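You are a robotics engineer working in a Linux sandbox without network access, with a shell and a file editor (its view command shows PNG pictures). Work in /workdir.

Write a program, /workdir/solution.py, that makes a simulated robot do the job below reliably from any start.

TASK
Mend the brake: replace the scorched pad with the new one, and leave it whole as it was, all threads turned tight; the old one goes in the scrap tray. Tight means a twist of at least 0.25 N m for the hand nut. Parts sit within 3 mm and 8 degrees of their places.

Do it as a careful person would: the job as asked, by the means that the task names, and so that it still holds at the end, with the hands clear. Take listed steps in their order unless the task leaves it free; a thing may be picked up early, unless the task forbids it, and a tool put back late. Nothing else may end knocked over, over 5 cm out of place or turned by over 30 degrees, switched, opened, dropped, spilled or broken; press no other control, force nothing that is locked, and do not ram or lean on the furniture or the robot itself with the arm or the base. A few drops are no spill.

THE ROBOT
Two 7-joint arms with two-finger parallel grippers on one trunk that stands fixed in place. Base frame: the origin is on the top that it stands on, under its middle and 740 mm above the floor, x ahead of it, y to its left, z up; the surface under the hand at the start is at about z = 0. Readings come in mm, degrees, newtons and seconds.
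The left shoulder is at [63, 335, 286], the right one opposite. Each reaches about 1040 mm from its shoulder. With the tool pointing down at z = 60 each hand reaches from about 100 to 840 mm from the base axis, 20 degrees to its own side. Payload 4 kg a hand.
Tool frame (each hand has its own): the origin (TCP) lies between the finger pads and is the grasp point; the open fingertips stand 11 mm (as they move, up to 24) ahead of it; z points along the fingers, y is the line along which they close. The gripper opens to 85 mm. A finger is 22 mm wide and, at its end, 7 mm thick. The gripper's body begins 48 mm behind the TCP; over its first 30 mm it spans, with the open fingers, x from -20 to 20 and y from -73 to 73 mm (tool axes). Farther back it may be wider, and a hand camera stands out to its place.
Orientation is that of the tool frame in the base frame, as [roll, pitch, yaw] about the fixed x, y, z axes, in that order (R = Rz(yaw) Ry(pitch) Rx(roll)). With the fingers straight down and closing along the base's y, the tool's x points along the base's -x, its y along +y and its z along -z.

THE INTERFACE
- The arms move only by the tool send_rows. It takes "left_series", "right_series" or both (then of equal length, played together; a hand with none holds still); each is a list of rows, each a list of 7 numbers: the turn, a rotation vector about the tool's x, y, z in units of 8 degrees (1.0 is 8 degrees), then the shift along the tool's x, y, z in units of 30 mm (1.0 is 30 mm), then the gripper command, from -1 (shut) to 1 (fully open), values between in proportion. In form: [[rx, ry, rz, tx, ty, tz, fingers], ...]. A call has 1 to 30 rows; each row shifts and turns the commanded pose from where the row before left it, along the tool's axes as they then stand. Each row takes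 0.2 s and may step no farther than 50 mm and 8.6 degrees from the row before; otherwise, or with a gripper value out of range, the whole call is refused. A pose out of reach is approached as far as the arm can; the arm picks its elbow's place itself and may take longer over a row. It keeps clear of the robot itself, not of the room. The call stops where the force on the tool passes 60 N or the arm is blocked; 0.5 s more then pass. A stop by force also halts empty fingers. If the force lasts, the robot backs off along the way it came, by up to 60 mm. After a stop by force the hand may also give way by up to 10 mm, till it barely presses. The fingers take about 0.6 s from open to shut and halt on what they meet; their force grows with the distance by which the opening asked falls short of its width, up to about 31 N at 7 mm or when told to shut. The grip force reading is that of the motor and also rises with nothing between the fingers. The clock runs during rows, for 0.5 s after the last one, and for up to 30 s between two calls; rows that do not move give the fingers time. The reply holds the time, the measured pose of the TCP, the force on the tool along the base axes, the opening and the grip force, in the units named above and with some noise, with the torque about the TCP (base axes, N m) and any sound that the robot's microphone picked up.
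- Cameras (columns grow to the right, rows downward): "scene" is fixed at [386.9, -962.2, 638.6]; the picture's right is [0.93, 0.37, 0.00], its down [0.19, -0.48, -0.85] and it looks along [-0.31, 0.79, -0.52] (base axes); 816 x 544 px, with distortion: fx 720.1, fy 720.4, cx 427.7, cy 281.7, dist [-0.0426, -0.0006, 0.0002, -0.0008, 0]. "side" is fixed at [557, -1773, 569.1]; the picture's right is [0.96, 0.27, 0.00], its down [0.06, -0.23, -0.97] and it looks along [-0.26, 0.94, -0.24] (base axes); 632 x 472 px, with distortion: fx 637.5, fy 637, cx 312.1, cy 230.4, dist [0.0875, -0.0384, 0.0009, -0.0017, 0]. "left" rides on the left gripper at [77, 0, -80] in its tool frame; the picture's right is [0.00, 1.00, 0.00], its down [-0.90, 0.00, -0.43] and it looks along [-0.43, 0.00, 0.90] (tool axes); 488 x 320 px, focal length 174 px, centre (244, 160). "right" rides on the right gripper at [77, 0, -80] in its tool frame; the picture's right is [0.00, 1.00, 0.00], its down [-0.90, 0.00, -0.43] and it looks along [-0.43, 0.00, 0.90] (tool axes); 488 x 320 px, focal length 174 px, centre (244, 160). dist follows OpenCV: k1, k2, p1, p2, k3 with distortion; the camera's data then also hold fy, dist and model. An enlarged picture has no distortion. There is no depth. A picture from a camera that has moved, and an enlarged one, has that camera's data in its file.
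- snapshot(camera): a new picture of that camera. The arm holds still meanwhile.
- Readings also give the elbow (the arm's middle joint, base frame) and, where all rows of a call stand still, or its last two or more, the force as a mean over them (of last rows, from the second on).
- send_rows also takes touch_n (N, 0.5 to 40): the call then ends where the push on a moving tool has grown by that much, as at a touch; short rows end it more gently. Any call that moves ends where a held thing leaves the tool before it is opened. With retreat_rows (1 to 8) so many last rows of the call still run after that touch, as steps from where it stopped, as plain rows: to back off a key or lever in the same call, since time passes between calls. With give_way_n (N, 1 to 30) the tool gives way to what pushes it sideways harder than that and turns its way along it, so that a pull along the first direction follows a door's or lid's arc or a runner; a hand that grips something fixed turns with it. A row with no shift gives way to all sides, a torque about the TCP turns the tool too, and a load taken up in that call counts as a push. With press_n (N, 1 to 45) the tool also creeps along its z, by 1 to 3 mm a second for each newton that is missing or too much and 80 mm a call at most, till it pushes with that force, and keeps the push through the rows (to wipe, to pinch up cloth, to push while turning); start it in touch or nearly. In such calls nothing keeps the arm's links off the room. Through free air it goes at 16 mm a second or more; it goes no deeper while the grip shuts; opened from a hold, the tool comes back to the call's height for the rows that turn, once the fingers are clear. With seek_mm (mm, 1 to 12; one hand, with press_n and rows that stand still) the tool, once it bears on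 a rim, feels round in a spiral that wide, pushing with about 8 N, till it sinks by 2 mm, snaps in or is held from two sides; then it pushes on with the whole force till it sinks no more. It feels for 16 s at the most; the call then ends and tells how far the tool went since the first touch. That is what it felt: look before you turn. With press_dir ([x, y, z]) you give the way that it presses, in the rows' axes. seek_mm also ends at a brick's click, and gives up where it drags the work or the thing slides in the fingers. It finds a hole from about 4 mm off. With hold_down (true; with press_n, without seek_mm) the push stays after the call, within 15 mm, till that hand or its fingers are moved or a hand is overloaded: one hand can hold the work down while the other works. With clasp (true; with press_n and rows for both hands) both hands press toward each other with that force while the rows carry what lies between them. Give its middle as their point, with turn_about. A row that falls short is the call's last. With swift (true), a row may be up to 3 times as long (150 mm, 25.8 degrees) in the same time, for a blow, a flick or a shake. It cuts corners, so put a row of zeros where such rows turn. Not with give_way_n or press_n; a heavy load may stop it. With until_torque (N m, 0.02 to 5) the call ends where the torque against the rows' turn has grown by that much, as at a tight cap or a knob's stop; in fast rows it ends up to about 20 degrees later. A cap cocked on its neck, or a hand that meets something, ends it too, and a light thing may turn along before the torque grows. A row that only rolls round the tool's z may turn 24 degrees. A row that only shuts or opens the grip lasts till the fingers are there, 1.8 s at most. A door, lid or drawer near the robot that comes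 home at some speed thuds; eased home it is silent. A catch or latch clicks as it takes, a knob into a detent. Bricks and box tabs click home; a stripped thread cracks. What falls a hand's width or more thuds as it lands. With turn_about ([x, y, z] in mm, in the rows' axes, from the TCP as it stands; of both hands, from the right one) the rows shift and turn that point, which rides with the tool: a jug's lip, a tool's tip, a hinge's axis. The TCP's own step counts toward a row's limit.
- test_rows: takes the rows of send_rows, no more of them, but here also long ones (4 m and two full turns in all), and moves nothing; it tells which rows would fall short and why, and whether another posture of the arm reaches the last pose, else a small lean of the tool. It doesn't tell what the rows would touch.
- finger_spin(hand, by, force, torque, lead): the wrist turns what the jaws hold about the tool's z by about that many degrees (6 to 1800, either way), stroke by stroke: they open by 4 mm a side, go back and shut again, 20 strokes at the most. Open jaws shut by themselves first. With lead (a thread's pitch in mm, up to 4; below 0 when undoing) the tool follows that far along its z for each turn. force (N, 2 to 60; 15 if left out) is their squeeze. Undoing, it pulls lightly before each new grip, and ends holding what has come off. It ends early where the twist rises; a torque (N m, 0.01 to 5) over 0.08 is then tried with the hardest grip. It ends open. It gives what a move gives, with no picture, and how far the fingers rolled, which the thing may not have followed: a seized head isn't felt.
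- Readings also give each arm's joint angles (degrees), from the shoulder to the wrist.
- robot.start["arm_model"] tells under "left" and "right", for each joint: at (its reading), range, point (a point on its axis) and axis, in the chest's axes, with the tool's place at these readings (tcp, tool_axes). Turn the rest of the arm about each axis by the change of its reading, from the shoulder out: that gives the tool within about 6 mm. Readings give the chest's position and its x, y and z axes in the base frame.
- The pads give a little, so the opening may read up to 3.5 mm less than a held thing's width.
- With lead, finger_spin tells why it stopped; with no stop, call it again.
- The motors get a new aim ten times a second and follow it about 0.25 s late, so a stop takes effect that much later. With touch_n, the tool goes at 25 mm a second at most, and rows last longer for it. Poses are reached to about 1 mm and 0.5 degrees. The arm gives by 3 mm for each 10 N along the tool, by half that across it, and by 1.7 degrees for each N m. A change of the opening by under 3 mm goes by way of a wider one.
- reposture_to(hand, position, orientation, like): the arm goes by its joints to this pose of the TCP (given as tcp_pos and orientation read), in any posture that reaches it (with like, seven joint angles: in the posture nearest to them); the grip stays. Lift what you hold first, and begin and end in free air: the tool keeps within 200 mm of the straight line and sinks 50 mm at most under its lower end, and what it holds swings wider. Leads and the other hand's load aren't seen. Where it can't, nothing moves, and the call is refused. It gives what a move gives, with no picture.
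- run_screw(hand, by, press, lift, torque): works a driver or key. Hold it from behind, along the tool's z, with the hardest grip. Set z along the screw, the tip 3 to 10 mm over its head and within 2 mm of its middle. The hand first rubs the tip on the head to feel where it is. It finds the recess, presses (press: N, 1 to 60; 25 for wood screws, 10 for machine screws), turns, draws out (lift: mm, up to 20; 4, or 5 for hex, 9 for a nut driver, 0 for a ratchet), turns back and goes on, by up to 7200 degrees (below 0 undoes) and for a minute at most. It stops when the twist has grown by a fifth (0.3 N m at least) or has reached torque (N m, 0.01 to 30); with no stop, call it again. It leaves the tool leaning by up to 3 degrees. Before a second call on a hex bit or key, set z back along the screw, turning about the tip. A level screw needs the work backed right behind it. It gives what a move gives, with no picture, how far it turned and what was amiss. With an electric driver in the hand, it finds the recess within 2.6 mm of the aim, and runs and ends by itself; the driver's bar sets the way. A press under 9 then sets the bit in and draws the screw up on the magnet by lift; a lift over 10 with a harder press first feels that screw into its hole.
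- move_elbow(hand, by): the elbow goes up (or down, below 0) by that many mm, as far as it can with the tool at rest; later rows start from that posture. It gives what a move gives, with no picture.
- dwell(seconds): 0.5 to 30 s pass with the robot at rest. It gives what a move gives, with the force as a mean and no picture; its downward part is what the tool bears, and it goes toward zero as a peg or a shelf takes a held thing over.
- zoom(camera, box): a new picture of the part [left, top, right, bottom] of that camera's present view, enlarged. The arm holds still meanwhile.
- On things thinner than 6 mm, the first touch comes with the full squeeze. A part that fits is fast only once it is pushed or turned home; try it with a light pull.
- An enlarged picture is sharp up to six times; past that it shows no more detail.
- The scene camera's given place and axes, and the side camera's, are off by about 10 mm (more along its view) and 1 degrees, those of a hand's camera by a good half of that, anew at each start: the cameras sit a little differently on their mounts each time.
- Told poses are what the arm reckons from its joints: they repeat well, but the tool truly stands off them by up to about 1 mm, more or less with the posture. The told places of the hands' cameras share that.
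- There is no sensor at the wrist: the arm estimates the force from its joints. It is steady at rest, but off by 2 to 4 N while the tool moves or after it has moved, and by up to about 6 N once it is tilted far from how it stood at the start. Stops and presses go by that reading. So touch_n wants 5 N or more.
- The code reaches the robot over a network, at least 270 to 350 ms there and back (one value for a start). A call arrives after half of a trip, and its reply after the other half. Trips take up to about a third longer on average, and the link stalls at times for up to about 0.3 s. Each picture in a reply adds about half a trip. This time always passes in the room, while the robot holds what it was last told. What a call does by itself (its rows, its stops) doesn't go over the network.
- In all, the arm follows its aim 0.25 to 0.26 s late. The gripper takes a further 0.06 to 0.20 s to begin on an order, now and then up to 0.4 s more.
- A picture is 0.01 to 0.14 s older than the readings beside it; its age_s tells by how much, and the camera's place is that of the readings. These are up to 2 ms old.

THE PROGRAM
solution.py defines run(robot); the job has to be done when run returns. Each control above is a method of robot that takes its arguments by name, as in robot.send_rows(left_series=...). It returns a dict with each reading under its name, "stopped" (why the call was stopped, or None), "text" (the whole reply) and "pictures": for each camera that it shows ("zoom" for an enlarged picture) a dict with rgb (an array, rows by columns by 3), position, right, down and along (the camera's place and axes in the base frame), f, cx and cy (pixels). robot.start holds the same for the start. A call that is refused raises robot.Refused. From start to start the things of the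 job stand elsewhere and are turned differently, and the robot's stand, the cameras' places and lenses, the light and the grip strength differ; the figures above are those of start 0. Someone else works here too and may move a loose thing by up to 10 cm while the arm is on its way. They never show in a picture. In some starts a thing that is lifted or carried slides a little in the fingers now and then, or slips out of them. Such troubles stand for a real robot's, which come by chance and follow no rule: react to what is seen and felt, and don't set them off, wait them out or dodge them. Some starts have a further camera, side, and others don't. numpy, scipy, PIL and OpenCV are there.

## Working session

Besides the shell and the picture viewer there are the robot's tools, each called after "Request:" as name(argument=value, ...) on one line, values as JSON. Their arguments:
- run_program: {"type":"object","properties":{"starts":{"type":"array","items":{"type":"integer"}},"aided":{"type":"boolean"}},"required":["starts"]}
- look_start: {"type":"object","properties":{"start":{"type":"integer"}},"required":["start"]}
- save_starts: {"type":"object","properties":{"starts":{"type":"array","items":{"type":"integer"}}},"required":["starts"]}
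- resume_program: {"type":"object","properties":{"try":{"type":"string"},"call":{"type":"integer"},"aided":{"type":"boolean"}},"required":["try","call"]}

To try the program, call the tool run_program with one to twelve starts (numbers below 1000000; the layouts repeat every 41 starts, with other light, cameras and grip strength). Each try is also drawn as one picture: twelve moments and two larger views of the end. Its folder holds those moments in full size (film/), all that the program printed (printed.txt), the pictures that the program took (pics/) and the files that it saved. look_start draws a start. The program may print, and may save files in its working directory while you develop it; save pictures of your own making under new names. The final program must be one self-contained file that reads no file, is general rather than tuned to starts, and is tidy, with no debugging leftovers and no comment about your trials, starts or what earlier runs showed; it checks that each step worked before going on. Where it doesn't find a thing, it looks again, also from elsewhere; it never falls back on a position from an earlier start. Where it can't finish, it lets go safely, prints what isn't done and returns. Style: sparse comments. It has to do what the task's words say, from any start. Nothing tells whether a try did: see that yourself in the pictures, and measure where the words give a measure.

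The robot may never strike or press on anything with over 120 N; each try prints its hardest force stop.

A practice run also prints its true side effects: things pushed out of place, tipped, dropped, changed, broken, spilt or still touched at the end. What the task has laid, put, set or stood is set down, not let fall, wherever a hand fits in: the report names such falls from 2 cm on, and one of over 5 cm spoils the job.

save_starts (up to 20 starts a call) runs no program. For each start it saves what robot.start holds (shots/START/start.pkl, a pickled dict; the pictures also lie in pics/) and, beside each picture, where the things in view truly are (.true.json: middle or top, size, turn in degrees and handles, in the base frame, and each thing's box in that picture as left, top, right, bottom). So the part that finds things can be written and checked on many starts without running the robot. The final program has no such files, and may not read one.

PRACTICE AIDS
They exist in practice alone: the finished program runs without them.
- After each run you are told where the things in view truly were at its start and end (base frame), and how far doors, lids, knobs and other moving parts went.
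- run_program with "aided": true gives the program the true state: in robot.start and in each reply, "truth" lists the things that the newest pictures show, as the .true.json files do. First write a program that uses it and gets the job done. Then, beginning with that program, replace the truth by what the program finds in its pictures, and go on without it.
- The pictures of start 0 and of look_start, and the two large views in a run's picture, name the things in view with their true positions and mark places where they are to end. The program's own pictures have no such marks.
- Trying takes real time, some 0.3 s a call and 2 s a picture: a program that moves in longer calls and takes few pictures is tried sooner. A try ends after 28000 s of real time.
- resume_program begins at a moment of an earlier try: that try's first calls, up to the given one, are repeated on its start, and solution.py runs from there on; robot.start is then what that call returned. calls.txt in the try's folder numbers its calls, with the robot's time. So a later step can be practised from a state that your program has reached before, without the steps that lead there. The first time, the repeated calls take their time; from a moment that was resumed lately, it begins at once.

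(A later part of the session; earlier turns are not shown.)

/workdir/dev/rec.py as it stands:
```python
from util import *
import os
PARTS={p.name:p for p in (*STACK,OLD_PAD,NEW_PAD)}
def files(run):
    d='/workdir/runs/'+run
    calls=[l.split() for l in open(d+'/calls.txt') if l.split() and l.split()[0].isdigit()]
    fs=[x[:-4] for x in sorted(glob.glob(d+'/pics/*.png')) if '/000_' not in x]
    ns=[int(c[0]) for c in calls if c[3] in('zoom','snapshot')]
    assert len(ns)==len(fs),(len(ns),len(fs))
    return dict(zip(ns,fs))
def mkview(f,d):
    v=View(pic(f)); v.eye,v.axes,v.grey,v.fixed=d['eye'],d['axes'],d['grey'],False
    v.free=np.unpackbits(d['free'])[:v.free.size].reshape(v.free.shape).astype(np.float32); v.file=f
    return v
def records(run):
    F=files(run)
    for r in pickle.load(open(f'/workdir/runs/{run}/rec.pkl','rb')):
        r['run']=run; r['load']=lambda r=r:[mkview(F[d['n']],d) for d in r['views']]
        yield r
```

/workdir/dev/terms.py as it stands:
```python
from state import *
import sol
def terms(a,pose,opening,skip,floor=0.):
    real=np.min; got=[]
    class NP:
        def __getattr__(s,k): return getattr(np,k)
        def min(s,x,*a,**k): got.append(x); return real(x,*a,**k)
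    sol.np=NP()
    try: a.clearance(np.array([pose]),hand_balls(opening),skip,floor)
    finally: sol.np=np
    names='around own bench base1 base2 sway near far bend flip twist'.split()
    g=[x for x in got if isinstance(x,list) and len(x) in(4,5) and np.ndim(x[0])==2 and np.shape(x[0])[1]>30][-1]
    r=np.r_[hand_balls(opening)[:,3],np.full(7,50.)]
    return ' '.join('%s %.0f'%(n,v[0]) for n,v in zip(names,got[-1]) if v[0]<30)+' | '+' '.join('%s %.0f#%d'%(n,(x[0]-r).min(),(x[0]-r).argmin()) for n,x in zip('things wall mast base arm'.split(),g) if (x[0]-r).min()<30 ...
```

Request:
run_program(starts=[312,313,314,315,316,317,318,319,322,326,327,328], aided=true)

```text
start 312: the program ran to its end; ended at 609 s after 272 calls; force stops 0; side effects: none; picture: runs/040_start312/film.png
truly, at the start (base frame, mm): new pad middle [329.0, -215.0, 10.0], turned -62.0 degrees; pad middle [243.0, -314.0, 32.0], turned -45.0 degrees; pad middle [255.0, -272.0, 32.0], turned -45.0 degrees; pressure plate middle [212.0, -283.0, 52.0], turned -45.0 degrees; brake spring middle [212.0, -283.0, 73.0], turned -45.0 degrees; thrust collar middle [212.0, -283.0, 88.0], turned -45.0 degrees; hand nut middle [212.0, -283.0, 102.0], turned -45.0 degrees; scorched pad middle [201.0, -325.0, 32.0], turned -45.0 degrees; scrap tray top [291.0, -560.0, 4.0], turned -64.0 degrees; leaflet middle [363.0, -23.0, 133.0], turned -38.0 degrees; scrap tray middle [291.0, -560.0, 15.0], turned -64.0 degrees
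truly, at the end (base frame, mm): new pad middle [201.0, -326.0, 32.0], turned -126.0 degrees; pad middle [243.0, -314.0, 32.0], turned -45.0 degrees; pad middle [255.0, -272.0, 32.0], turned -45.0 degrees; pressure plate middle [212.0, -283.0, 52.0], turned -25.0 degrees; brake spring middle [212.0, -283.0, 73.0], turned -37.0 degrees; thrust collar middle [212.0, -283.0, 88.0], turned 124.0 degrees; hand nut middle [212.0, -283.0, 102.0], turned 102.0 degrees; scorched pad middle [298.0, -572.0, 14.0], turned 9.0 degrees; scrap tray top [291.0, -560.0, 4.0], turned -64.0 degrees; scrap tray middle [291.0, -560.0, 15.0], turned -64.0 degrees; leaflet middle [363.0, -23.0, 133.0], turned -38.0 degrees
[79] Setback: the hand nut slipped out of the fingers.
[107] Setback: the brake spring did not come up with the hand.
[211] Setback: the hand nut is not where it should be.
[272] The brake is mended.

start 313: the program ran to its end; ended at 399 s after 158 calls; force stops 0; side effects: none; picture: runs/040_start313/film.png
truly, at the start (base frame, mm): new pad middle [185.0, 152.0, 10.0], turned -165.0 degrees; pad middle [50.0, -106.0, 32.0], turned 90.0 degrees; pad middle [12.0, -128.0, 32.0], turned 90.0 degrees; pad middle [88.0, -172.0, 32.0], turned 90.0 degrees; pressure plate middle [50.0, -150.0, 52.0], turned 90.0 degrees; brake spring middle [50.0, -150.0, 73.0], turned 90.0 degrees; thrust collar middle [50.0, -150.0, 88.0], turned 90.0 degrees; hand nut middle [50.0, -150.0, 102.0], turned 90.0 degrees; scorched pad middle [88.0, -128.0, 32.0], turned 90.0 degrees; scrap tray top [194.0, -12.0, 4.0], turned -149.0 degrees
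truly, at the end (base frame, mm): new pad middle [185.0, 152.0, 10.0], turned -165.0 degrees; pad middle [50.0, -106.0, 32.0], turned 90.0 degrees; pad middle [12.0, -128.0, 32.0], turned 90.0 degrees; pad middle [12.0, -172.0, 32.0], turned 90.0 degrees; pad middle [50.0, -194.0, 32.0], turned 90.0 degrees; pad middle [88.0, -172.0, 32.0], turned 90.0 degrees; pressure plate middle [-61.0, -359.0, 11.0], turned -3.0 degrees; brake spring middle [-59.0, -179.0, 10.0], turned -79.0 degrees; thrust collar middle [111.0, 72.0, 5.0], turned -30.0 degrees; hand nut middle [-60.0, -260.0, 9.0], turned -131.0 degrees; scorched pad middle [88.0, -128.0, 32.0], turned 90.0 degrees; scrap tray top [194.0, -12.0, 4.0], turned -149.0 degrees; leaflet middle [-226.0, -263.0, 133.0], turned 71.0 degrees
[111] Setback: the brake spring did not come up with the hand.
[154] Setback: the pressure plate does not come to rest there.
[154] Setback: there is no way to set the pressure plate down.
[154] Setback: there is no way to set the pressure plate down.
[154] Setback: there is no way to set the pressure plate down.
[154] Setback: there is no way to set the pressure plate down.
[154] Setback: there is no way to set the pressure plate down.
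[154] Setback: there is no way to set the pressure plate down.
[154] Setback: there is no way to set the pressure plate down.
[154] Setback: there is no way to set the pressure plate down.
[154] Setback: there is no way to set the pressure plate down.
[154] Not done: take off the pressure plate; pick out the scorched pad; put it in the scrap tray; put in the new pad; put in the pressure plate; put in the brake spring; put in the thrust collar; screw the hand nut tight; check the scrap tray; move the hand clear
[158] The hand is not clear: the left hand fell short.

start 314: the program ran to its end; ended at 557 s after 239 calls; force stops 0; side effects: none; picture: runs/040_start314/film.png
truly, at the start (base frame, mm): new pad middle [215.0, -124.0, 10.0], turned -84.0 degrees; pad middle [75.0, -146.0, 32.0], turned -45.0 degrees; pad middle [64.0, -188.0, 32.0], turned -45.0 degrees; pressure plate middle [106.0, -177.0, 52.0], turned -45.0 degrees; brake spring middle [106.0, -177.0, 73.0], turned -45.0 degrees; thrust collar middle [106.0, -177.0, 88.0], turned -45.0 degrees; hand nut middle [106.0, -177.0, 102.0], turned -45.0 degrees; scrap tray top [255.0, -420.0, 4.0], turned -26.0 degrees; leaflet middle [385.0, -16.0, 133.0], turned -62.0 degrees; scrap tray middle [255.0, -420.0, 15.0], turned -26.0 degrees
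truly, at the end (base frame, mm): new pad middle [95.0, -219.0, 32.0], turned -74.0 degrees; pad middle [137.0, -208.0, 32.0], turned -45.0 degrees; pad middle [75.0, -146.0, 32.0], turned -45.0 degrees; pad middle [63.0, -188.0, 32.0], turned -50.0 degrees; pressure plate middle [106.0, -177.0, 52.0], turned -75.0 degrees; brake spring middle [106.0, -177.0, 73.0], turned -45.0 degrees; thrust collar middle [106.0, -177.0, 88.0], turned -45.0 degrees; hand nut middle [106.0, -177.0, 102.0], turned 7.0 degrees; scorched pad middle [252.0, -418.0, 14.0], turned -57.0 degrees; scrap tray top [255.0, -420.0, 4.0], turned -26.0 degrees; scrap tray middle [255.0, -420.0, 15.0], turned -26.0 degrees; leaflet middle [385.0, -16.0, 133.0], turned -62.0 degrees
[239] The brake is mended.

start 315: the program ran to its end; ended at 581 s after 256 calls; force stops 0; side effects: none; picture: runs/040_start315/film.png
truly, at the start (base frame, mm): new pad middle [2.0, 123.0, 10.0], turned -84.0 degrees; pad middle [181.0, 252.0, 32.0], turned -135.0 degrees; pad middle [223.0, 240.0, 32.0], turned -135.0 degrees; pad middle [243.0, 314.0, 32.0], turned -135.0 degrees; pad middle [201.0, 325.0, 32.0], turned -135.0 degrees; pressure plate middle [212.0, 283.0, 52.0], turned -135.0 degrees; brake spring middle [212.0, 283.0, 73.0], turned -135.0 degrees; thrust collar middle [212.0, 283.0, 88.0], turned -135.0 degrees; hand nut middle [212.0, 283.0, 102.0], turned -135.0 degrees; scorched pad middle [170.0, 294.0, 32.0], turned -135.0 degrees; scrap tray top [112.0, 151.0, 4.0], turned 47.0 degrees; leaflet middle [488.0, 147.0, 133.0], turned -129.0 degrees
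truly, at the end (base frame, mm): new pad middle [170.0, 294.0, 32.0], turned -125.0 degrees; pad middle [181.0, 251.0, 32.0], turned -129.0 degrees; pad middle [243.0, 314.0, 32.0], turned -135.0 degrees; pad middle [201.0, 325.0, 32.0], turned -135.0 degrees; pressure plate middle [212.0, 283.0, 52.0], turned -96.0 degrees; brake spring middle [212.0, 284.0, 73.0], turned 178.0 degrees; thrust collar middle [212.0, 283.0, 88.0], turned -135.0 degrees; hand nut middle [212.0, 283.0, 102.0], turned -79.0 degrees; scorched pad middle [114.0, 151.0, 14.0], turned -139.0 degrees; scrap tray top [112.0, 151.0, 4.0], turned 47.0 degrees; scrap tray middle [112.0, 151.0, 15.0], turned 47.0 degrees; leaflet middle [488.0, 147.0, 133.0], turned -129.0 degrees
[170] Setback: the brake spring slipped out of the fingers.
[256] The brake is mended.

start 316: the program ran to its end; ended at 676 s after 294 calls; force stops 0; side effects: none; picture: runs/040_start316/film.png
truly, at the start (base frame, mm): new pad middle [238.0, -445.0, 10.0], turned 158.0 degrees; pad middle [243.0, -314.0, 32.0], turned -45.0 degrees; pad middle [255.0, -272.0, 32.0], turned -45.0 degrees; pressure plate middle [212.0, -283.0, 52.0], turned -45.0 degrees; brake spring middle [212.0, -283.0, 73.0], turned -45.0 degrees; thrust collar middle [212.0, -283.0, 88.0], turned -45.0 degrees; hand nut middle [212.0, -283.0, 102.0], turned -45.0 degrees; scorched pad middle [201.0, -325.0, 32.0], turned -45.0 degrees; scrap tray top [467.0, -453.0, 4.0], turned -45.0 degrees; leaflet middle [399.0, -85.0, 133.0], turned -25.0 degrees; scrap tray middle [467.0, -453.0, 15.0], turned -45.0 degrees
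truly, at the end (base frame, mm): new pad middle [200.0, -325.0, 32.0], turned 130.0 degrees; pad middle [243.0, -314.0, 32.0], turned -45.0 degrees; pad middle [255.0, -272.0, 32.0], turned -45.0 degrees; pad middle [223.0, -240.0, 32.0], turned -45.0 degrees; pad middle [181.0, -252.0, 32.0], turned -45.0 degrees; pad middle [169.0, -294.0, 32.0], turned -45.0 degrees; pressure plate middle [212.0, -283.0, 52.0], turned -90.0 degrees; brake spring middle [212.0, -284.0, 73.0], turned 48.0 degrees; thrust collar middle [212.0, -283.0, 88.0], turned -30.0 degrees; hand nut middle [212.0, -283.0, 102.0], turned 10.0 degrees; scorched pad middle [464.0, -447.0, 14.0], turned 17.0 degrees; scrap tray top [467.0, -453.0, 4.0], turned -45.0 degrees; leaflet middle [399.0, -85.0, 133.0], turned -25.0 degrees; scrap tray middle [467.0, -453.0, 15.0], turned -45.0 degrees
[194] Setback: the brake spring slipped out of the fingers.
[294] The brake is mended.

start 317: the program ran to its end; ended at 590 s after 241 calls; force stops 0; side effects: none; picture: runs/040_start317/film.png
truly, at the start (base frame, mm): new pad middle [290.0, -324.0, 10.0], turned -16.0 degrees; pad middle [208.0, -279.0, 32.0], turned -45.0 degrees; pad middle [219.0, -236.0, 32.0], turned -45.0 degrees; pad middle [146.0, -216.0, 32.0], turned -45.0 degrees; pad middle [134.0, -259.0, 32.0], turned -45.0 degrees; pressure plate middle [177.0, -248.0, 52.0], turned -45.0 degrees; brake spring middle [177.0, -248.0, 73.0], turned -45.0 degrees; thrust collar middle [177.0, -248.0, 88.0], turned -45.0 degrees; hand nut middle [177.0, -248.0, 102.0], turned -45.0 degrees; scorched pad middle [165.0, -290.0, 32.0], turned -45.0 degrees; scrap tray top [431.0, -417.0, 4.0], turned -45.0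 degrees; leaflet middle [353.0, -55.0, 133.0], turned -52.0 degrees; scrap tray middle [431.0, -417.0, 15.0], turned -45.0 degrees
truly, at the end (base frame, mm): new pad middle [165.0, -290.0, 32.0], turned -19.0 degrees; pad middle [208.0, -279.0, 32.0], turned -45.0 degrees; pad middle [219.0, -236.0, 32.0], turned -45.0 degrees; pad middle [146.0, -216.0, 32.0], turned -45.0 degrees; pad middle [134.0, -259.0, 32.0], turned -46.0 degrees; pressure plate middle [177.0, -248.0, 52.0], turned 177.0 degrees; brake spring middle [177.0, -248.0, 73.0], turned -48.0 degrees; thrust collar middle [177.0, -248.0, 88.0], turned -46.0 degrees; hand nut middle [177.0, -248.0, 102.0], turned 8.0 degrees; scorched pad middle [418.0, -400.0, 14.0], turned -28.0 degrees; scrap tray top [431.0, -417.0, 4.0], turned -45.0 degrees; leaflet middle [353.0, -55.0, 133.0], turned -52.0 degrees; scrap tray middle [431.0, -417.0, 15.0], turned -45.0 degrees
[241] The brake is mended.

start 318: the program ran to its end; ended at 663 s after 267 calls; force stops 0; side effects: none; picture: runs/040_start318/film.png
truly, at the start (base frame, mm): new pad middle [349.0, -559.0, 10.0], turned -152.0 degrees; pad middle [243.0, -314.0, 32.0], turned -45.0 degrees; pad middle [170.0, -294.0, 32.0], turned -45.0 degrees; pressure plate middle [212.0, -283.0, 52.0], turned -45.0 degrees; brake spring middle [212.0, -283.0, 73.0], turned -45.0 degrees; thrust collar middle [212.0, -283.0, 88.0], turned -45.0 degrees; hand nut middle [212.0, -283.0, 102.0], turned -45.0 degrees; scorched pad middle [201.0, -325.0, 32.0], turned -45.0 degrees; scrap tray top [380.0, -376.0, 4.0], turned -100.0 degrees; leaflet middle [396.0, -25.0, 133.0], turned -51.0 degrees; scrap tray middle [380.0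, -376.0, 15.0], turned -100.0 degrees
truly, at the end (base frame, mm): new pad middle [201.0, -326.0, 32.0], turned -134.0 degrees; pad middle [243.0, -314.0, 32.0], turned -42.0 degrees; pad middle [255.0, -272.0, 32.0], turned -45.0 degrees; pad middle [169.0, -294.0, 32.0], turned -45.0 degrees; pressure plate middle [212.0, -283.0, 52.0], turned 57.0 degrees; brake spring middle [212.0, -282.0, 73.0], turned -51.0 degrees; thrust collar middle [212.0, -283.0, 88.0], turned -51.0 degrees; hand nut middle [212.0, -283.0, 102.0], turned 18.0 degrees; scorched pad middle [375.0, -370.0, 14.0], turned 25.0 degrees; scrap tray top [380.0, -376.0, 4.0], turned -100.0 degrees; scrap tray middle [380.0, -376.0, 15.0], turned -100.0 degrees; leaflet middle [396.0, -25.0, 133.0], turned -51.0 degrees
[267] The brake is mended.

start 319: the program ran to its end; ended at 632 s after 259 calls; force stops 0; side effects: none; picture: runs/040_start319/film.png
truly, at the start (base frame, mm): new pad middle [262.0, -450.0, 10.0], turned 23.0 degrees; pad middle [173.0, -243.0, 32.0], turned -45.0 degrees; pad middle [110.0, -181.0, 32.0], turned -45.0 degrees; pad middle [99.0, -224.0, 32.0], turned -45.0 degrees; pressure plate middle [141.0, -212.0, 52.0], turned -45.0 degrees; brake spring middle [141.0, -212.0, 73.0], turned -45.0 degrees; thrust collar middle [141.0, -212.0, 88.0], turned -45.0 degrees; hand nut middle [141.0, -212.0, 102.0], turned -45.0 degrees; scorched pad middle [130.0, -255.0, 32.0], turned -45.0 degrees; scrap tray top [316.0, -330.0, 4.0], turned -159.0 degrees; leaflet middle [383.0, 27.0, 133.0], turned -52.0 degrees; scrap tray middle [316.0, -330.0, 15.0], turned -159.0 degrees
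truly, at the end (base frame, mm): new pad middle [130.0, -255.0, 32.0], turned 170.0 degrees; pad middle [173.0, -243.0, 32.0], turned -45.0 degrees; pad middle [110.0, -181.0, 32.0], turned -45.0 degrees; pad middle [99.0, -223.0, 32.0], turned -46.0 degrees; pressure plate middle [141.0, -212.0, 52.0], turned -31.0 degrees; brake spring middle [142.0, -211.0, 73.0], turned -47.0 degrees; thrust collar middle [141.0, -212.0, 88.0], turned -49.0 degrees; hand nut middle [141.0, -212.0, 102.0], turned 1.0 degrees; scorched pad middle [316.0, -331.0, 14.0], turned -41.0 degrees; scrap tray top [316.0, -330.0, 4.0], turned -159.0 degrees; scrap tray middle [316.0, -330.0, 15.0], turned -159.0 degrees; leaflet middle [383.0, 27.0, 133.0], turned -52.0 degrees
[259] The brake is mended.

start 322: the program ran to its end; ended at 597 s after 248 calls; force stops 0; side effects: none; picture: runs/040_start322/film.png
truly, at the start (base frame, mm): new pad middle [61.0, 243.0, 10.0], turned -63.0 degrees; pad middle [181.0, 252.0, 32.0], turned -135.0 degrees; pad middle [223.0, 240.0, 32.0], turned -135.0 degrees; pad middle [243.0, 314.0, 32.0], turned -135.0 degrees; pressure plate middle [212.0, 283.0, 52.0], turned -135.0 degrees; brake spring middle [212.0, 283.0, 73.0], turned -135.0 degrees; thrust collar middle [212.0, 283.0, 88.0], turned -135.0 degrees; hand nut middle [212.0, 283.0, 102.0], turned -135.0 degrees; scorched pad middle [170.0, 294.0, 32.0], turned -135.0 degrees; scrap tray top [78.0, 122.0, 4.0], turned -147.0 degrees; leaflet middle [458.0, 211.0, 133.0], turned -122.0 degrees
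truly, at the end (base frame, mm): new pad middle [170.0, 295.0, 32.0], turned -14.0 degrees; pad middle [181.0, 252.0, 32.0], turned -135.0 degrees; pad middle [224.0, 240.0, 32.0], turned -135.0 degrees; pressure plate middle [212.0, 283.0, 52.0], turned -75.0 degrees; brake spring middle [212.0, 284.0, 73.0], turned -135.0 degrees; thrust collar middle [212.0, 283.0, 88.0], turned -135.0 degrees; hand nut middle [212.0, 283.0, 102.0], turned -88.0 degrees; scorched pad middle [78.0, 123.0, 14.0], turned -154.0 degrees; scrap tray top [78.0, 122.0, 4.0], turned -147.0 degrees; scrap tray middle [78.0, 122.0, 15.0], turned -147.0 degrees; leaflet middle [458.0, 211.0, 133.0], turned -122.0 degrees
[248] The brake is mended.

start 326: the program ran to its end; ended at 558 s after 240 calls; force stops 0; side effects: none; picture: runs/040_start326/film.png
truly, at the start (base frame, mm): new pad middle [155.0, -29.0, 10.0], turned -119.0 degrees; pad middle [50.0, -106.0, 32.0], turned 90.0 degrees; pad middle [88.0, -172.0, 32.0], turned 90.0 degrees; pressure plate middle [50.0, -150.0, 52.0], turned 90.0 degrees; brake spring middle [50.0, -150.0, 73.0], turned 90.0 degrees; thrust collar middle [50.0, -150.0, 88.0], turned 90.0 degrees; hand nut middle [50.0, -150.0, 102.0], turned 90.0 degrees; scorched pad middle [88.0, -128.0, 32.0], turned 90.0 degrees; scrap tray top [155.0, 98.0, 4.0], turned -39.0 degrees
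truly, at the end (base frame, mm): new pad middle [89.0, -128.0, 32.0], turned 157.0 degrees; pad middle [50.0, -106.0, 32.0], turned 90.0 degrees; pad middle [88.0, -172.0, 32.0], turned 90.0 degrees; pressure plate middle [50.0, -150.0, 52.0], turned 141.0 degrees; brake spring middle [51.0, -150.0, 73.0], turned 92.0 degrees; thrust collar middle [50.0, -150.0, 88.0], turned 93.0 degrees; hand nut middle [50.0, -150.0, 102.0], turned 136.0 degrees; scorched pad middle [149.0, 95.0, 14.0], turned 116.0 degrees; scrap tray top [155.0, 98.0, 4.0], turned -39.0 degrees; scrap tray middle [155.0, 98.0, 15.0], turned -39.0 degrees; leaflet middle [-182.0, -12.0, 133.0], turned 91.0 degrees
[240] The brake is mended.

start 327: the program ran to its end; ended at 579 s after 241 calls; force stops 0; side effects: none; picture: runs/040_start327/film.png
truly, at the start (base frame, mm): new pad middle [339.0, -259.0, 10.0], turned 134.0 degrees; pad middle [173.0, -243.0, 32.0], turned -45.0 degrees; pad middle [110.0, -181.0, 32.0], turned -45.0 degrees; pad middle [99.0, -224.0, 32.0], turned -45.0 degrees; pressure plate middle [141.0, -212.0, 52.0], turned -45.0 degrees; brake spring middle [141.0, -212.0, 73.0], turned -45.0 degrees; thrust collar middle [141.0, -212.0, 88.0], turned -45.0 degrees; hand nut middle [141.0, -212.0, 102.0], turned -45.0 degrees; scorched pad middle [130.0, -255.0, 32.0], turned -45.0 degrees; scrap tray top [264.0, -490.0, 4.0], turned 48.0 degrees; scrap tray middle [264.0, -490.0, 15.0], turned 48.0 degrees; leaflet middle [240.0, 41.0, 133.0], turned -45.0 degrees
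truly, at the end (base frame, mm): new pad middle [130.0, -255.0, 32.0], turned -141.0 degrees; pad middle [173.0, -243.0, 32.0], turned -45.0 degrees; pad middle [110.0, -181.0, 32.0], turned -45.0 degrees; pad middle [99.0, -223.0, 32.0], turned -45.0 degrees; pressure plate middle [142.0, -212.0, 52.0], turned -75.0 degrees; brake spring middle [142.0, -212.0, 73.0], turned -45.0 degrees; thrust collar middle [142.0, -212.0, 88.0], turned -45.0 degrees; hand nut middle [141.0, -212.0, 102.0], turned 10.0 degrees; scorched pad middle [264.0, -492.0, 14.0], turned -177.0 degrees; scrap tray top [264.0, -490.0, 4.0], turned 47.0 degrees; scrap tray middle [264.0, -490.0, 15.0], turned 47.0 degrees; leaflet middle [240.0, 41.0, 133.0], turned -45.0 degrees
[241] The brake is mended.

start 328: the program ran to its end; ended at 646 s after 272 calls; force stops 0; side effects: none; picture: runs/040_start328/film.png
truly, at the start (base frame, mm): new pad middle [150.0, -355.0, 10.0], turned 147.0 degrees; pad middle [137.0, -208.0, 32.0], turned -45.0 degrees; pad middle [149.0, -165.0, 32.0], turned -45.0 degrees; pressure plate middle [106.0, -177.0, 52.0], turned -45.0 degrees; brake spring middle [106.0, -177.0, 73.0], turned -45.0 degrees; thrust collar middle [106.0, -177.0, 88.0], turned -45.0 degrees; hand nut middle [106.0, -177.0, 102.0], turned -45.0 degrees; scorched pad middle [95.0, -219.0, 32.0], turned -45.0 degrees; scrap tray top [259.0, -286.0, 4.0], turned -175.0 degrees; leaflet middle [323.0, -2.0, 133.0], turned -39.0 degrees; scrap tray middle [259.0, -286.0, 15.0], turned -175.0 degrees
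truly, at the end (base frame, mm): new pad middle [95.0, -220.0, 32.0], turned -163.0 degrees; pad middle [137.0, -208.0, 32.0], turned -45.0 degrees; pad middle [149.0, -166.0, 32.0], turned -45.0 degrees; pressure plate middle [106.0, -176.0, 52.0], turned -130.0 degrees; brake spring middle [106.0, -177.0, 73.0], turned -16.0 degrees; thrust collar middle [106.0, -177.0, 88.0], turned -45.0 degrees; hand nut middle [106.0, -177.0, 102.0], turned 0.0 degrees; scorched pad middle [259.0, -285.0, 14.0], turned -46.0 degrees; scrap tray top [259.0, -286.0, 4.0], turned -175.0 degrees; leaflet middle [323.0, -2.0, 133.0], turned -39.0 degrees; scrap tray middle [259.0, -286.0, 15.0], turned -175.0 degrees
[272] The brake is mended.
```

```bash
cd /workdir; pgrep -fa kin.py | wc -l; cat dev/kin1.txt | sed 's/array//g; s/np.int64//; s/  */ /g' | cut -c1-330
```

```text
0
((90, -150, 50), 404) ok ['the right arm finds no way there.'] {'brake': ([ 50., 150., 90.]), 'tray': ([-10., 450., 90.]), 'pad': ([235., 394., 10.]), 'k': (0)}
((90, -200, 50), 500) put it in the scrap tray ['the scorched pad is out of reach.'] {'brake': ([ 50., 200., 90.]), 'tray': ([152., 464., -73.]), 'pad': ([ 41., -106., 10.]), 'k': (0)}
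((90, -200, 50), 501) put in the new pad ['the right arm finds no way there.'] {'brake': ([ 50., 200., 90.]), 'tray': ([-10., 500., 90.]), 'pad': ([203., 228., 10.]), 'k': (2)}
((90, -200, 50), 503) put it in the scrap tray ['the scorched pad is out of reach.'] {'brake': ([ 50., 200., 90.]), 'tray': ([157., 444., 170.]), 'pad': ([150., 356., 10.]), 'k': (0)}
((90, 200, 50), 602) centre on the nut ['the left arm finds no way there.'] {'brake': ([ 50., -200., 90.]), 'tray': ([155., -44., 2.]), 'pad': ([ 56., -512., 10.]), 'k': (3)}
((90, 200, 50), 603) put it in the scrap tray ['the scorched pad is out of reach.'] {'brake': ([ 50., -200., 90.]), 'tray': ([ -47., -397., 33.]), 'pad': ([ 200., -117., 10.]), 'k': (3)}
((90, 200, 50), 605) ok ['the left arm finds no way there.'] {'brake': ([ 50., -200., 90.]), 'tray': ([180., 66., 84.]), 'pad': ([ -51., -373., 10.]), 'k': (2)}
((90, 200, 50), 606) put in the new pad ['the left arm finds no way there.'] {'brake': ([ 50., -200., 90.]), 'tray': ([ -84., -454., -75.]), 'pad': ([ 185., -359., 10.]), 'k': (2)}
((90, 250, 50), 700) centre on the nut ['the left arm finds no way there.'] {'brake': ([ 50., -250., 90.]), 'tray': ([-147., -374., 78.]), 'pad': ([-123., -278., 10.]), 'k': (4)}
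((90, 250, 50), 701) centre on the nut ['the left arm finds no way there.'] {'brake': ([ 50., -250., 90.]), 'tray': ([ 90., -474., 185.]), 'pad': ([ 175., -290., 10.]), 'k': (0)}
((90, 250, 50), 702) centre on the nut ['the left arm finds no way there.'] {'brake': ([ 50., -250., 90.]), 'tray': ([ 135., -477., 138.]), 'pad': ([ -73., -372., 10.]), 'k': (1)}
((90, 250, 50), 703) centre on the nut ['the left arm finds no way there.'] {'brake': ([ 50., -250., 90.]), 'tray': ([186., 6., 78.]), 'pad': ([ 76., -464., 10.]), 'k': (2)}
((90, 250, 50), 704) centre on the nut ['the left arm finds no way there.'] {'brake': ([ 50., -250., 90.]), 'tray': ([ -35., -501., 94.]), 'pad': ([-136., -150., 10.]), 'k': (1)}
((90, 250, 50), 705) centre on the nut ['the left arm finds no way there.'] {'brake': ([ 50., -250., 90.]), 'tray': ([ 23., -511., 131.]), 'pad': ([ 208., -370., 10.]), 'k': (5)}
((90, 250, 50), 706) centre on the nut ['the left arm finds no way there.'] {'brake': ([ 50., -250., 90.]), 'tray': ([ 173., -471., 66.]), 'pad': ([ 210., -343., 10.]), 'k': (1)}
((90, 250, 50), 707) centre on the nut ['the left arm finds no way there.'] {'brake': ([ 50., -250., 90.]), 'tray': ([ 174., -388., 234.]), 'pad': ([-134., -463., 10.]), 'k': (5)}
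((90, -200, 100), 1000) put it in the scrap tray ['the scorched pad is out of reach.'] {'brake': ([100., 200., 90.]), 'tray': ([ 40., 500., 90.]), 'pad': ([127., 466., 10.]), 'k': (0)}
((90, -200, 100), 1002) put in the new pad ['the left arm finds no way there.'] {'brake': ([100., 200., 90.]), 'tray': ([212., 365., 124.]), 'pad': ([-13., 429., 10.]), 'k': (5)}
((-90, -200, -150), 1507) ok ['the left arm finds no way there.'] {'brake': ([ 150., -200., -90.]), 'tray': ([ 176., -453., -81.]), 'pad': ([139., -47., 10.]), 'k': (0)}
((-45, -250, 100), 1600) centre on the nut ['the left arm finds no way there.'] {'brake': ([ 106., -247., -45.]), 'tray': ([ 269., -329., -68.]), 'pad': ([ 151., -397., 10.]), 'k': (5)}
((-45, -250, 100), 1601) centre on the nut ['the left arm finds no way there.'] {'brake': ([ 106., -247., -45.]), 'tray': ([ 284., -433., -159.]), 'pad': ([ 164., -401., 10.]), 'k': (3)}
((-45, -250, 100), 1602) centre on the nut ['the left arm finds no way there.'] {'brake': ([ 106., -247., -45.]), 'tray': ([ 285., -474., 30.]), 'pad': ([ 188., -388., 10.]), 'k': (2)}
((-45, -250, 100), 1603) centre on the nut ['the left arm finds no way there.'] {'brake': ([ 106., -247., -45.]), 'tray': ([ 194., -423., -9.]), 'pad': ([ -67., -281., 10.]), 'k': (3)}
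((-45, -250, 100), 1604) centre on the nut ['the left arm finds no way there.'] {'brake': ([ 106., -247., -45.]), 'tray': ([ 361., -417., -45.]), 'pad': ([ 233., -299., 10.]), 'k': (5)}
((-45, -250, 100), 1605) centre on the nut ['the left arm finds no way there.'] {'brake': ([ 106., -247., -45.]), 'tray': ([ -95., -216., -139.]), 'pad': ([ 213., -119., 10.]), 'k': (3)}
((-45, -250, 100), 1606) centre on the nut ['the left arm finds no way there.'] {'brake': ([ 106., -247., -45.]), 'tray': ([-150., -140., 79.]), 'pad': ([ 263., -244., 10.]), 'k': (5)}
((-45, -250, 100), 1607) centre on the nut ['the left arm finds no way there.'] {'brake': ([ 106., -247., -45.]), 'tray': ([ 259., -338., -72.]), 'pad': ([ 340., -304., 10.]), 'k': (4)}
((45, 200, 50), 2100) centre on the nut ['the left arm finds no way there.'] {'brake': ([-106., -177., 45.]), 'tray': ([-275., -335., 51.]), 'pad': ([-212., -258., 10.]), 'k': (3)}
((45, 200, 50), 2101) centre on the nut ['the left arm finds no way there.'] {'brake': ([-106., -177., 45.]), 'tray': ([ 95., -111., -67.]), 'pad': ([-132., -312., 10.]), 'k': (4)}
((45, 200, 50), 2102) centre on the nut ['the left arm finds no way there.'] {'brake': ([-106., -177., 45.]), 'tray': ([-218., -341., 131.]), 'pad': ([-322., -154., 10.]), 'k': (0)}
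((45, 200, 50), 2103) centre on the nut ['the left arm finds no way there.'] {'brake': ([-106., -177., 45.]), 'tray': ([-352., -137., -32.]), 'pad': ([67., 76., 10.]), 'k': (4)}
((45, 200, 50), 2104) centre on the nut ['the left arm finds no way there.'] {'brake': ([-106., -177., 45.]), 'tray': ([-316., -380., 46.]), 'pad': ([ 97., -125., 10.]), 'k': (5)}
((45, 200, 50), 2105) centre on the nut ['the left arm finds no way there.'] {'brake': ([-106., -177., 45.]), 'tray': ([-262., -337., 193.]), 'pad': ([ -94., -339., 10.]), 'k': (2)}
((45, 200, 50), 2106) centre on the nut ['the left arm finds no way there.'] {'brake': ([-106., -177., 45.]), 'tray': ([-317., -199., -56.]), 'pad': ([-359., -301., 10.]), 'k': (5)}
((45, 200, 50), 2107) centre on the nut ['the left arm finds no way there.'] {'brake': ([-106., -177., 45.]), 'tray': ([-305., -206., -133.]), 'pad': ([-157., -373., 10.]), 'k': (4)}
((135, -200, 50), 2200) centre on the nut ['the right arm finds no way there.'] {'brake': ([-106., 177., 135.]), 'tray': ([-361., 346., 135.]), 'pad': ([-89., 375., 10.]), 'k': (3)}
((135, -200, 50), 2201) centre on the nut ['the right arm finds no way there.'] {'brake': ([-106., 177., 135.]), 'tray': ([-361., 346., 135.]), 'pad': ([ 35., 194., 10.]), 'k': (4)}
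((135, -200, 50), 2202) centre on the nut ['the right arm finds no way there.'] {'brake': ([-106., 177., 135.]), 'tray': ([-361., 346., 135.]), 'pad': ([175., 38., 10.]), 'k': (4)}
((135, -200, 50), 2203) centre on the nut ['the right arm finds no way there.'] {'brake': ([-106., 177., 135.]), 'tray': ([-361., 346., 135.]), 'pad': ([-98., 399., 10.]), 'k': (1)}
((135, -200, 50), 2204) centre on the nut ['the right arm finds no way there.'] {'brake': ([-106., 177., 135.]), 'tray': ([-361., 346., 135.]), 'pad': ([-414., 211., 10.]), 'k': (3)}
((135, -200, 50), 2205) centre on the nut ['the right arm finds no way there.'] {'brake': ([-106., 177., 135.]), 'tray': ([-361., 346., 135.]), 'pad': ([-120., 421., 10.]), 'k': (0)}
((135, -200, 50), 2206) centre on the nut ['the right arm finds no way there.'] {'brake': ([-106., 177., 135.]), 'tray': ([-153., 377., 245.]), 'pad': ([-304., 299., 10.]), 'k': (0)}
((135, -200, 50), 2207) centre on the nut ['the right arm finds no way there.'] {'brake': ([-106., 177., 135.]), 'tray': ([-361., 346., 135.]), 'pad': ([122., -49., 10.]), 'k': (3)}
((-45, 200, 50), 2300) centre on the nut ['cannot overlook new pad.', 'the right arm finds no way there.'] {'brake': ([-177., 106., -45.]), 'tray': ([-263., 340., -121.]), 'pad': ([-351., 114., 10.]), 'k': (1)}
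((-45, 200, 50), 2301) centre on the nut ['cannot overlook new pad.', 'the right arm finds no way there.'] {'brake': ([-177., 106., -45.]), 'tray': ([-242., 385., -160.]), 'pad': ([-344., 62., 10.]), 'k': (1)}
((-45, 200, 50), 2302) centre on the nut ['the right arm finds no way there.'] {'brake': ([-177., 106., -45.]), 'tray': ([-318., 229., 134.]), 'pad': ([ 75., -101., 10.]), 'k': (2)}
((-45, 200, 50), 2303) centre on the nut ['cannot overlook new pad.', 'the right arm finds no way there.'] {'brake': ([-177., 106., -45.]), 'tray': ([-361., 182., 13.]), 'pad': ([-316., 87., 10.]), 'k': (5)}
((-45, 200, 50), 2304) centre on the nut ['cannot overlook new pad.', 'the right arm finds no way there.'] {'brake': ([-177., 106., -45.]), 'tray': ([-312., 214., -148.]), 'pad': ([-351., 91., 10.]), 'k': (1)}
((-45, 200, 50), 2305) centre on the nut ['the right arm finds no way there.'] {'brake': ([-177., 106., -45.]), 'tray': ([-310., 313., -186.]), 'pad': ([-25., 134., 10.]), 'k': (2)}
((-45, 200, 50), 2306) centre on the nut ['cannot overlook new pad.', 'the right arm finds no way there.'] {'brake': ([-177., 106., -45.]), 'tray': ([-408., 197., 11.]), 'pad': ([-426., 290., 10.]), 'k': (4)}
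((-45, 200, 50), 2307) centre on the nut ['cannot overlook new pad.', 'the right arm finds no way there.'] {'brake': ([-177., 106., -45.]), 'tray': ([-219., 303., 12.]), 'pad': ([-427., 95., 10.]), 'k': (0)}
((-135, -200, 50), 2400) centre on the nut ['the left arm finds no way there.'] {'brake': ([-177., -106., -135.]), 'tray': ([-309., -306., -55.]), 'pad': ([-181., -303., 10.]), 'k': (4)}
((-135, -200, 50), 2401) centre on the nut ['the left arm finds no way there.'] {'brake': ([-177., -106., -135.]), 'tray': ([-346., -361., -135.]), 'pad': ([-356., -192., 10.]), 'k': (3)}
((-135, -200, 50), 2402) centre on the nut ['the left arm finds no way there.'] {'brake': ([-177., -106., -135.]), 'tray': ([-346., -361., -135.]), 'pad': ([-319., -246., 10.]), 'k': (3)}
((-135, -200, 50), 2403) centre on the nut ['the left arm finds no way there.'] {'brake': ([-177., -106., -135.]), 'tray': ([-346., -361., -135.]), 'pad': ([-234., 83., 10.]), 'k': (4)}
((-135, -200, 50), 2404) centre on the nut ['the left arm finds no way there.'] {'brake': ([-177., -106., -135.]), 'tray': ([-346., -361., -135.]), 'pad': ([-95., 192., 10.]), 'k': (3)}
((-135, -200, 50), 2405) centre on the nut ['the left arm finds no way there.'] {'brake': ([-177., -106., -135.]), 'tray': ([-346., -361., -135.]), 'pad': ([-302., -43., 10.]), 'k': (0)}
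((-135, -200, 50), 2406) centre on the nut ['the left arm finds no way there.'] {'brake': ([-177., -106., -135.]), 'tray': ([-346., -361., -135.]), 'pad': ([-376., -108., 10.]), 'k': (4)}
((-135, -200, 50), 2407) centre on the nut ['the left arm finds no way there.'] {'brake': ([-177., -106., -135.]), 'tray': ([-346., -361., -135.]), 'pad': ([-206., -346., 10.]), 'k': (5)}
144 of 200
```

```bash
cd /workdir; dev/L 040_start313 104 160 260
```

```text
[104 249] shifted thrust collar [110.5 71.4 5. ] 20 -> [110.9 72. 5. ] tilt 0/0 met 0.73 1.00 true ([111.0, 72.0, 5.0], 0, -30.0)
[104 249] STEP take_off brake spring
[106 254] send l 13 [50.1, -149.6, 145.0] [ 179.9 0.2 -104.9] F [0.1, 0.6, 1.4] w 50.00 
[107 257] send l 14 {'touch_n': 8.0} [50.3, -149.7, 89.0] [ 179.9 0.1 -104.9] F [-1.2, -1.1, 0.9] w 50.00 
[107 257] felt 89.64 -0.64 None None
[108 259] send l 1 [50.3, -149.6, 89.1] [ 179.9 0.1 -104.9] F [-0.7, -0.6, 0.8] w 34.70 
[108 259] HOLD left brake spring [ 0.1 0. 16.1] -0.00 34.70
[109 262] send l 12 {'touch_n': 22} [49.9, -149.7, 120.3] [ 179.8 0. -104.9] F [-0.3, -1.6, 1.4] w 9.20 ["stopped in row 11 (left hand): touch
[110 264] send l 1 [50.0, -149.7, 120.3] [ 179.8 0. -104.9] F [-0.7, -1.5, 1.6] w 49.60 
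[111 265] send l 2 [49.9, -149.9, 146.3] [ 179.8 0. -104.9] F [-0.9, -0.5, 0.5] w 49.60 
[111 265] PRINT Setback: the brake spring did not come up with the hand.
[112 267] move l 0 {'by': 300} [50.0, -149.9, 145.7] [ 179.8 0. -104.9] F [-1.4, -1.1, 2.0] w 49.60 ['left hand out of reach, approached as far as the arm can: row 1']
[114 271] send l 10 [249.1, -151.1, 300.8] [179.9 0.1 -90.1] F [0.4, -0.2, 1.7] w 49.60 
[115 271] vote 1 [array([ -24., -156.]), array([174., -66.])]
[117 275] send l 9 [57.0, -156.0, 190.5] [-179.9 -0.1 -119.8] F [-0.1, -0.4, 0.9] w 49.60 
[120 279] send l 9 [-24.0, -115.4, 190.7] [-179.8 0. -180. ] F [-0.1, -0.6, -0.5] w 49.60 EL 219 410 55 
[121 279] tumbled brake spring 7175 -> 0 met 0.32 0.59 0.39 0.83 0.24 0.21 0.42 0.75 true ([50.0, -150.0, 73.0], 0, 86.0)
[123 284] send l 7 [173.9, -66.1, 190.5] [-180. 0. -149.9] F [-0.5, -1.6, 1.1] w 49.60 
[126 288] send l 13 [214.0, 53.8, 189.8] [179.9 -0.2 -59.8] F [-0.7, -1.1, 1.9] w 49.60 
[127 288] tumbled brake spring 6505 -> 0 met 0.44 0.44 0.15 0.32 0.61 0.49 0.21 0.32 true ([50.0, -150.0, 73.0], 0, 86.0)
[129 294] send l 10 [49.9, 50.0, 249.9] [-179.9 -0.1 0. ] F [0.8, -1.4, 1.2] w 49.60 
[132 301] send l 27 [-70.7, -309.3, 249.1] [179.7 -0.2 150. ] F [-0.5, -1.4, 0.7] w 49.60 
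[133 301] tumbled brake spring 7919 -> 2 [ 51.3 -150.2 74.3] tilt 0/0 [ 52.1 -146.9 73.5] tilt 0/0 met 0.31 0.60 0.66 0.65 0.58 0.94 0.44 0.94 true ([50.0, -150.0, 73.0], 0, 86.0)
[135 307] send l 9 [49.6, -148.9, 145.8] [180. 0. 164.8] F [-1.0, -1.5, 0.8] w 49.60 
[136 311] send l 15 {'touch_n': 8.0} [49.9, -149.0, 90.3] [-179.9 0. 164.8] F [-0.8, -0.1, 1.9] w 49.60 
[136 311] felt 89.64 0.66 None None
[137 312] send l 1 [49.8, -149.3, 90.0] [-179.9 0. 164.8] F [-0.3, -1.2, 1.0] w 34.30 
[137 312] HOLD left brake spring [-0.3 -0. 17. ] 0.00 34.30
[138 316] send l 12 {'touch_n': 22} [50.1, -149.2, 146.5] [-179.9 0. 164.8] F [-0.5, -0.7, 0.1] w 34.30 
[139 320] move l 0 {'by': 300} [49.8, -149.2, 146.3] [-179.9 0. 164.8] F [0.4, 0.6, 1.8] w 34.30 ['left hand out of reach, approached as far as the arm can: row 1']
[141 327] send l 28 [-59.9, -179.6, 65.5] [180. -0.1 -0.2] F [-1.5, 0.2, 1.5] w 34.30 EL 151 330 20 
[142 330] send l 14 {'touch_n': 7} [-60.0, -179.1, 26.8] [180. -0.1 -0.2] F [-0.7, -0.2, 2.2] w 34.30 EL 133 335 22 ["stopped in row 13 (left hand): touch
[142 330] felt 13.00 13.80 brake spring [ -60.3 -179.1 9.8]
[143 332] send l 1 [-60.0, -179.1, 26.7] [180. -0.1 -0.2] F [-1.1, -0.1, 1.5] w 50.00 EL 133 335 22 
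[144 333] send l 3 [-59.7, -179.5, 65.1] [180. -0.1 -0.3] F [0.0, -0.9, 0.6] w 50.00 EL 151 339 25 
[145 333] shifted brake spring [ -60.3 -179.1 10. ] 20 -> [ -60.1 -179.6 10. ] tilt 0/0 met 0.67 1.00 true ([-59.0, -179.0, 10.0], 0, -79.0)
[145 333] STEP take_off pressure plate
[147 336] send l 7 [50.1, -149.2, 149.9] [179.8 0.2 14.8] F [-0.1, 0.5, -0.2] w 53.00 
[148 341] send l 20 {'touch_n': 8.0} [49.9, -149.8, 71.1] [180. -0.1 14.8] F [0.8, -0.2, 1.8] w 53.00 
[148 341] felt 72.31 -1.21 None None
[149 343] send l 1 [49.8, -149.7, 71.1] [180. -0.1 14.8] F [-0.6, 0.4, 2.1] w 36.70 
[149 343] HOLD left pressure plate [ 0.2 -0. 18.6] 0.00 36.70
[150 347] send l 16 {'touch_n': 22} [49.8, -149.2, 148.4] [180. -0.1 14.8] F [-0.7, 0.4, -5.4] w 36.00 
[152 357] send l 30 [-60.4, -359.9, 65.1] [179.9 0. -75. ] F [0.1, -0.9, -4.8] w 36.00 EL 203 358 40 
[153 359] send l 13 {'touch_n': 7} [-60.6, -359.7, 36.8] [179.9 0.1 -75. ] F [-0.6, 0.1, -3.2] w 36.00 EL 190 359 39 ["stopped in row 10 (left hand): touch
[153 359] felt 15.10 21.70 pressure plate [ -60.6 -359.9 18.2]
[154 361] send l 3 [-61.0, -359.5, 67.2] [179.9 0. -75. ] F [-1.0, 0.4, -4.3] w 36.00 EL 203 357 40 
[154 361] PRINT Setback: the pressure plate does not come to rest there.
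[154 361] PRINT Setback: there is no way to set the pressure plate down.
[154 361] PRINT Setback: there is no way to set the pressure plate down.
[154 361] PRINT Setback: there is no way to set the pressure plate down.
[154 361] PRINT Setback: there is no way to set the pressure plate down.
[154 361] PRINT Setback: there is no way to set the pressure plate down.
[154 361] PRINT Setback: there is no way to set the pressure plate down.
[154 361] PRINT Setback: there is no way to set the pressure plate down.
[154 361] PRINT Setback: there is no way to set the pressure plate down.
[154 361] PRINT Setback: there is no way to set the pressure plate down.
[154 361] PRINT Not done: take off the pressure plate; pick out the scorched pad; put it in the scrap tray; put in the new pad; put in the pressure plate; put in the brake spring; put in the thrust collar; screw the hand nut tight; check the scrap tray; move t
[155 394] send l 17 {'touch_n': 8.0} [-60.6, -359.4, 36.7] [179.8 0. -75. ] F [-0.6, 0.9, -3.4] w 36.00 EL 190 359 39 ["stopped in row 11 (left hand): touch
[155 394] felt 0.00 36.70 pressure plate [ -60.6 -359.6 18.1]
[156 395] send l 1 [-60.5, -359.5, 36.9] [179.8 0. -75. ] F [-0.5, -1.1, 0.2] w 52.70 EL 190 359 39 
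[157 396] send l 1 [-60.6, -359.4, 36.6] [179.9 0.1 -75. ] F [-0.3, -0.9, 1.0] w 56.80 EL 190 359 39 
[158 399] send l 11 [-61.1, -359.1, 155.2] [179.8 0.1 -75.1] F [-0.3, -0.1, 1.3] w 56.80 EL 218 351 36 ['left hand out of reach, approached as far as the arm can: row 9 (row 9: the arm would meet the other arm; short by 6.0 mm and 0.0 degrees)']
[158 399] PRINT The hand is not clear: the left hand fell short.
```

View /workdir/runs/040_start313/film.png

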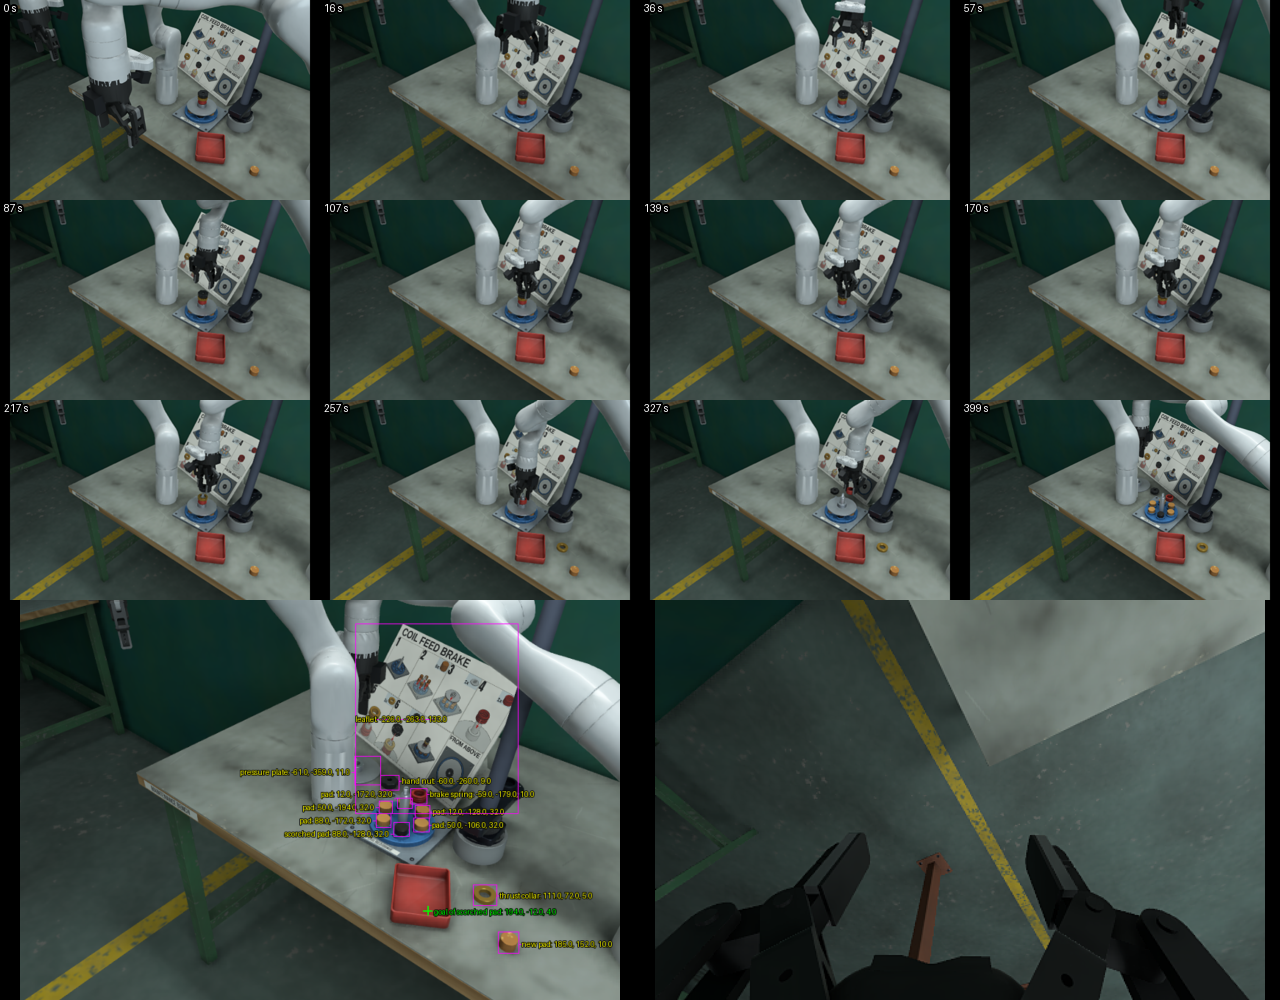

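```bash
cd /workdir && cat dev/state.py; echo ------; cat dev/t_r.py; echo ------; grep -n "room \[" runs/040_start313/log.txt; grep -c . runs/040_start313/log.txt; for r in runs/03*_start*; do s=${r##*start}; if [ $((s % 41)) = 26 ] && [ -f $r/log.txt ]; then echo $r $(grep "shifted pressure plate" $r/log.txt | head -1 | cut -c1-70); fi; done
```

```text
from rec import *
class Fake:
    Refused=KeyError
    def __init__(s,st): s.start=st
def load(run,n):
    S=pickle.load(open(f'/workdir/runs/{run}/state_{n}.pkl','rb'))
    j=Job(Fake(start(int(run.split('start')[1])%41)))
    R=S['room']; vars(j.room).update(R)
    j.room.parts={PARTS[k]:Lie(**v) for k,v in R['parts'].items()}; j.room.lost={PARTS[k]:v for k,v in R['lost'].items()}
    j.room.kept_free=[(p and PARTS[p],s,r) for p,s,r in R['kept_free']]
    j.arm.readings.update(S['readings']); j.seat_grasps={PARTS[k]:v for k,v in S['grasps'].items()}
    for a,(o,h) in zip(j.arms,S['arms']):
        a.opening=o; a.aim=a.tool(); a.hold=h and Hold(**dict(h,part=PARTS[h['part']]))
        if a.name==S['main']: j.main=a
        if a.name==S['arm']: j.arm=a
    return j
------
from terms import *
import sys
j=load(sys.argv[1],int(sys.argv[2])); part=PARTS[sys.argv[3]]
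m=j.room.lost[part]; print(m, j.room.leaflet, j.room.brake, j.room.shoulders)
for a in j.arms:
    g=grasps(part,[m],HEADINGS,LEANS)
    for name,rise in (('up',HOVER),('none',0)):
        s=a.spare(g,rise,part.opening,[part,'arm'])
        for i in np.argsort(-s)[:4]: print(a.name,name,g[i],s[i].round(1),terms(a,g[i],part.opening,[part,'arm']))
------
20:[33 48] room [  50.4 -153.5   89.8] leaflet [-225.5 -263.2   71.3] reach [528.7 433.9 586.3  85. ]
165
runs/033_start231 [123 276] shifted pressure plate [ 210.1 -300.4 10.5] 20 -> [ 210.2
runs/035_start26 [117 284] shifted pressure plate [ 209.8 -299.8 10.5] 20 -> [ 210.2
```

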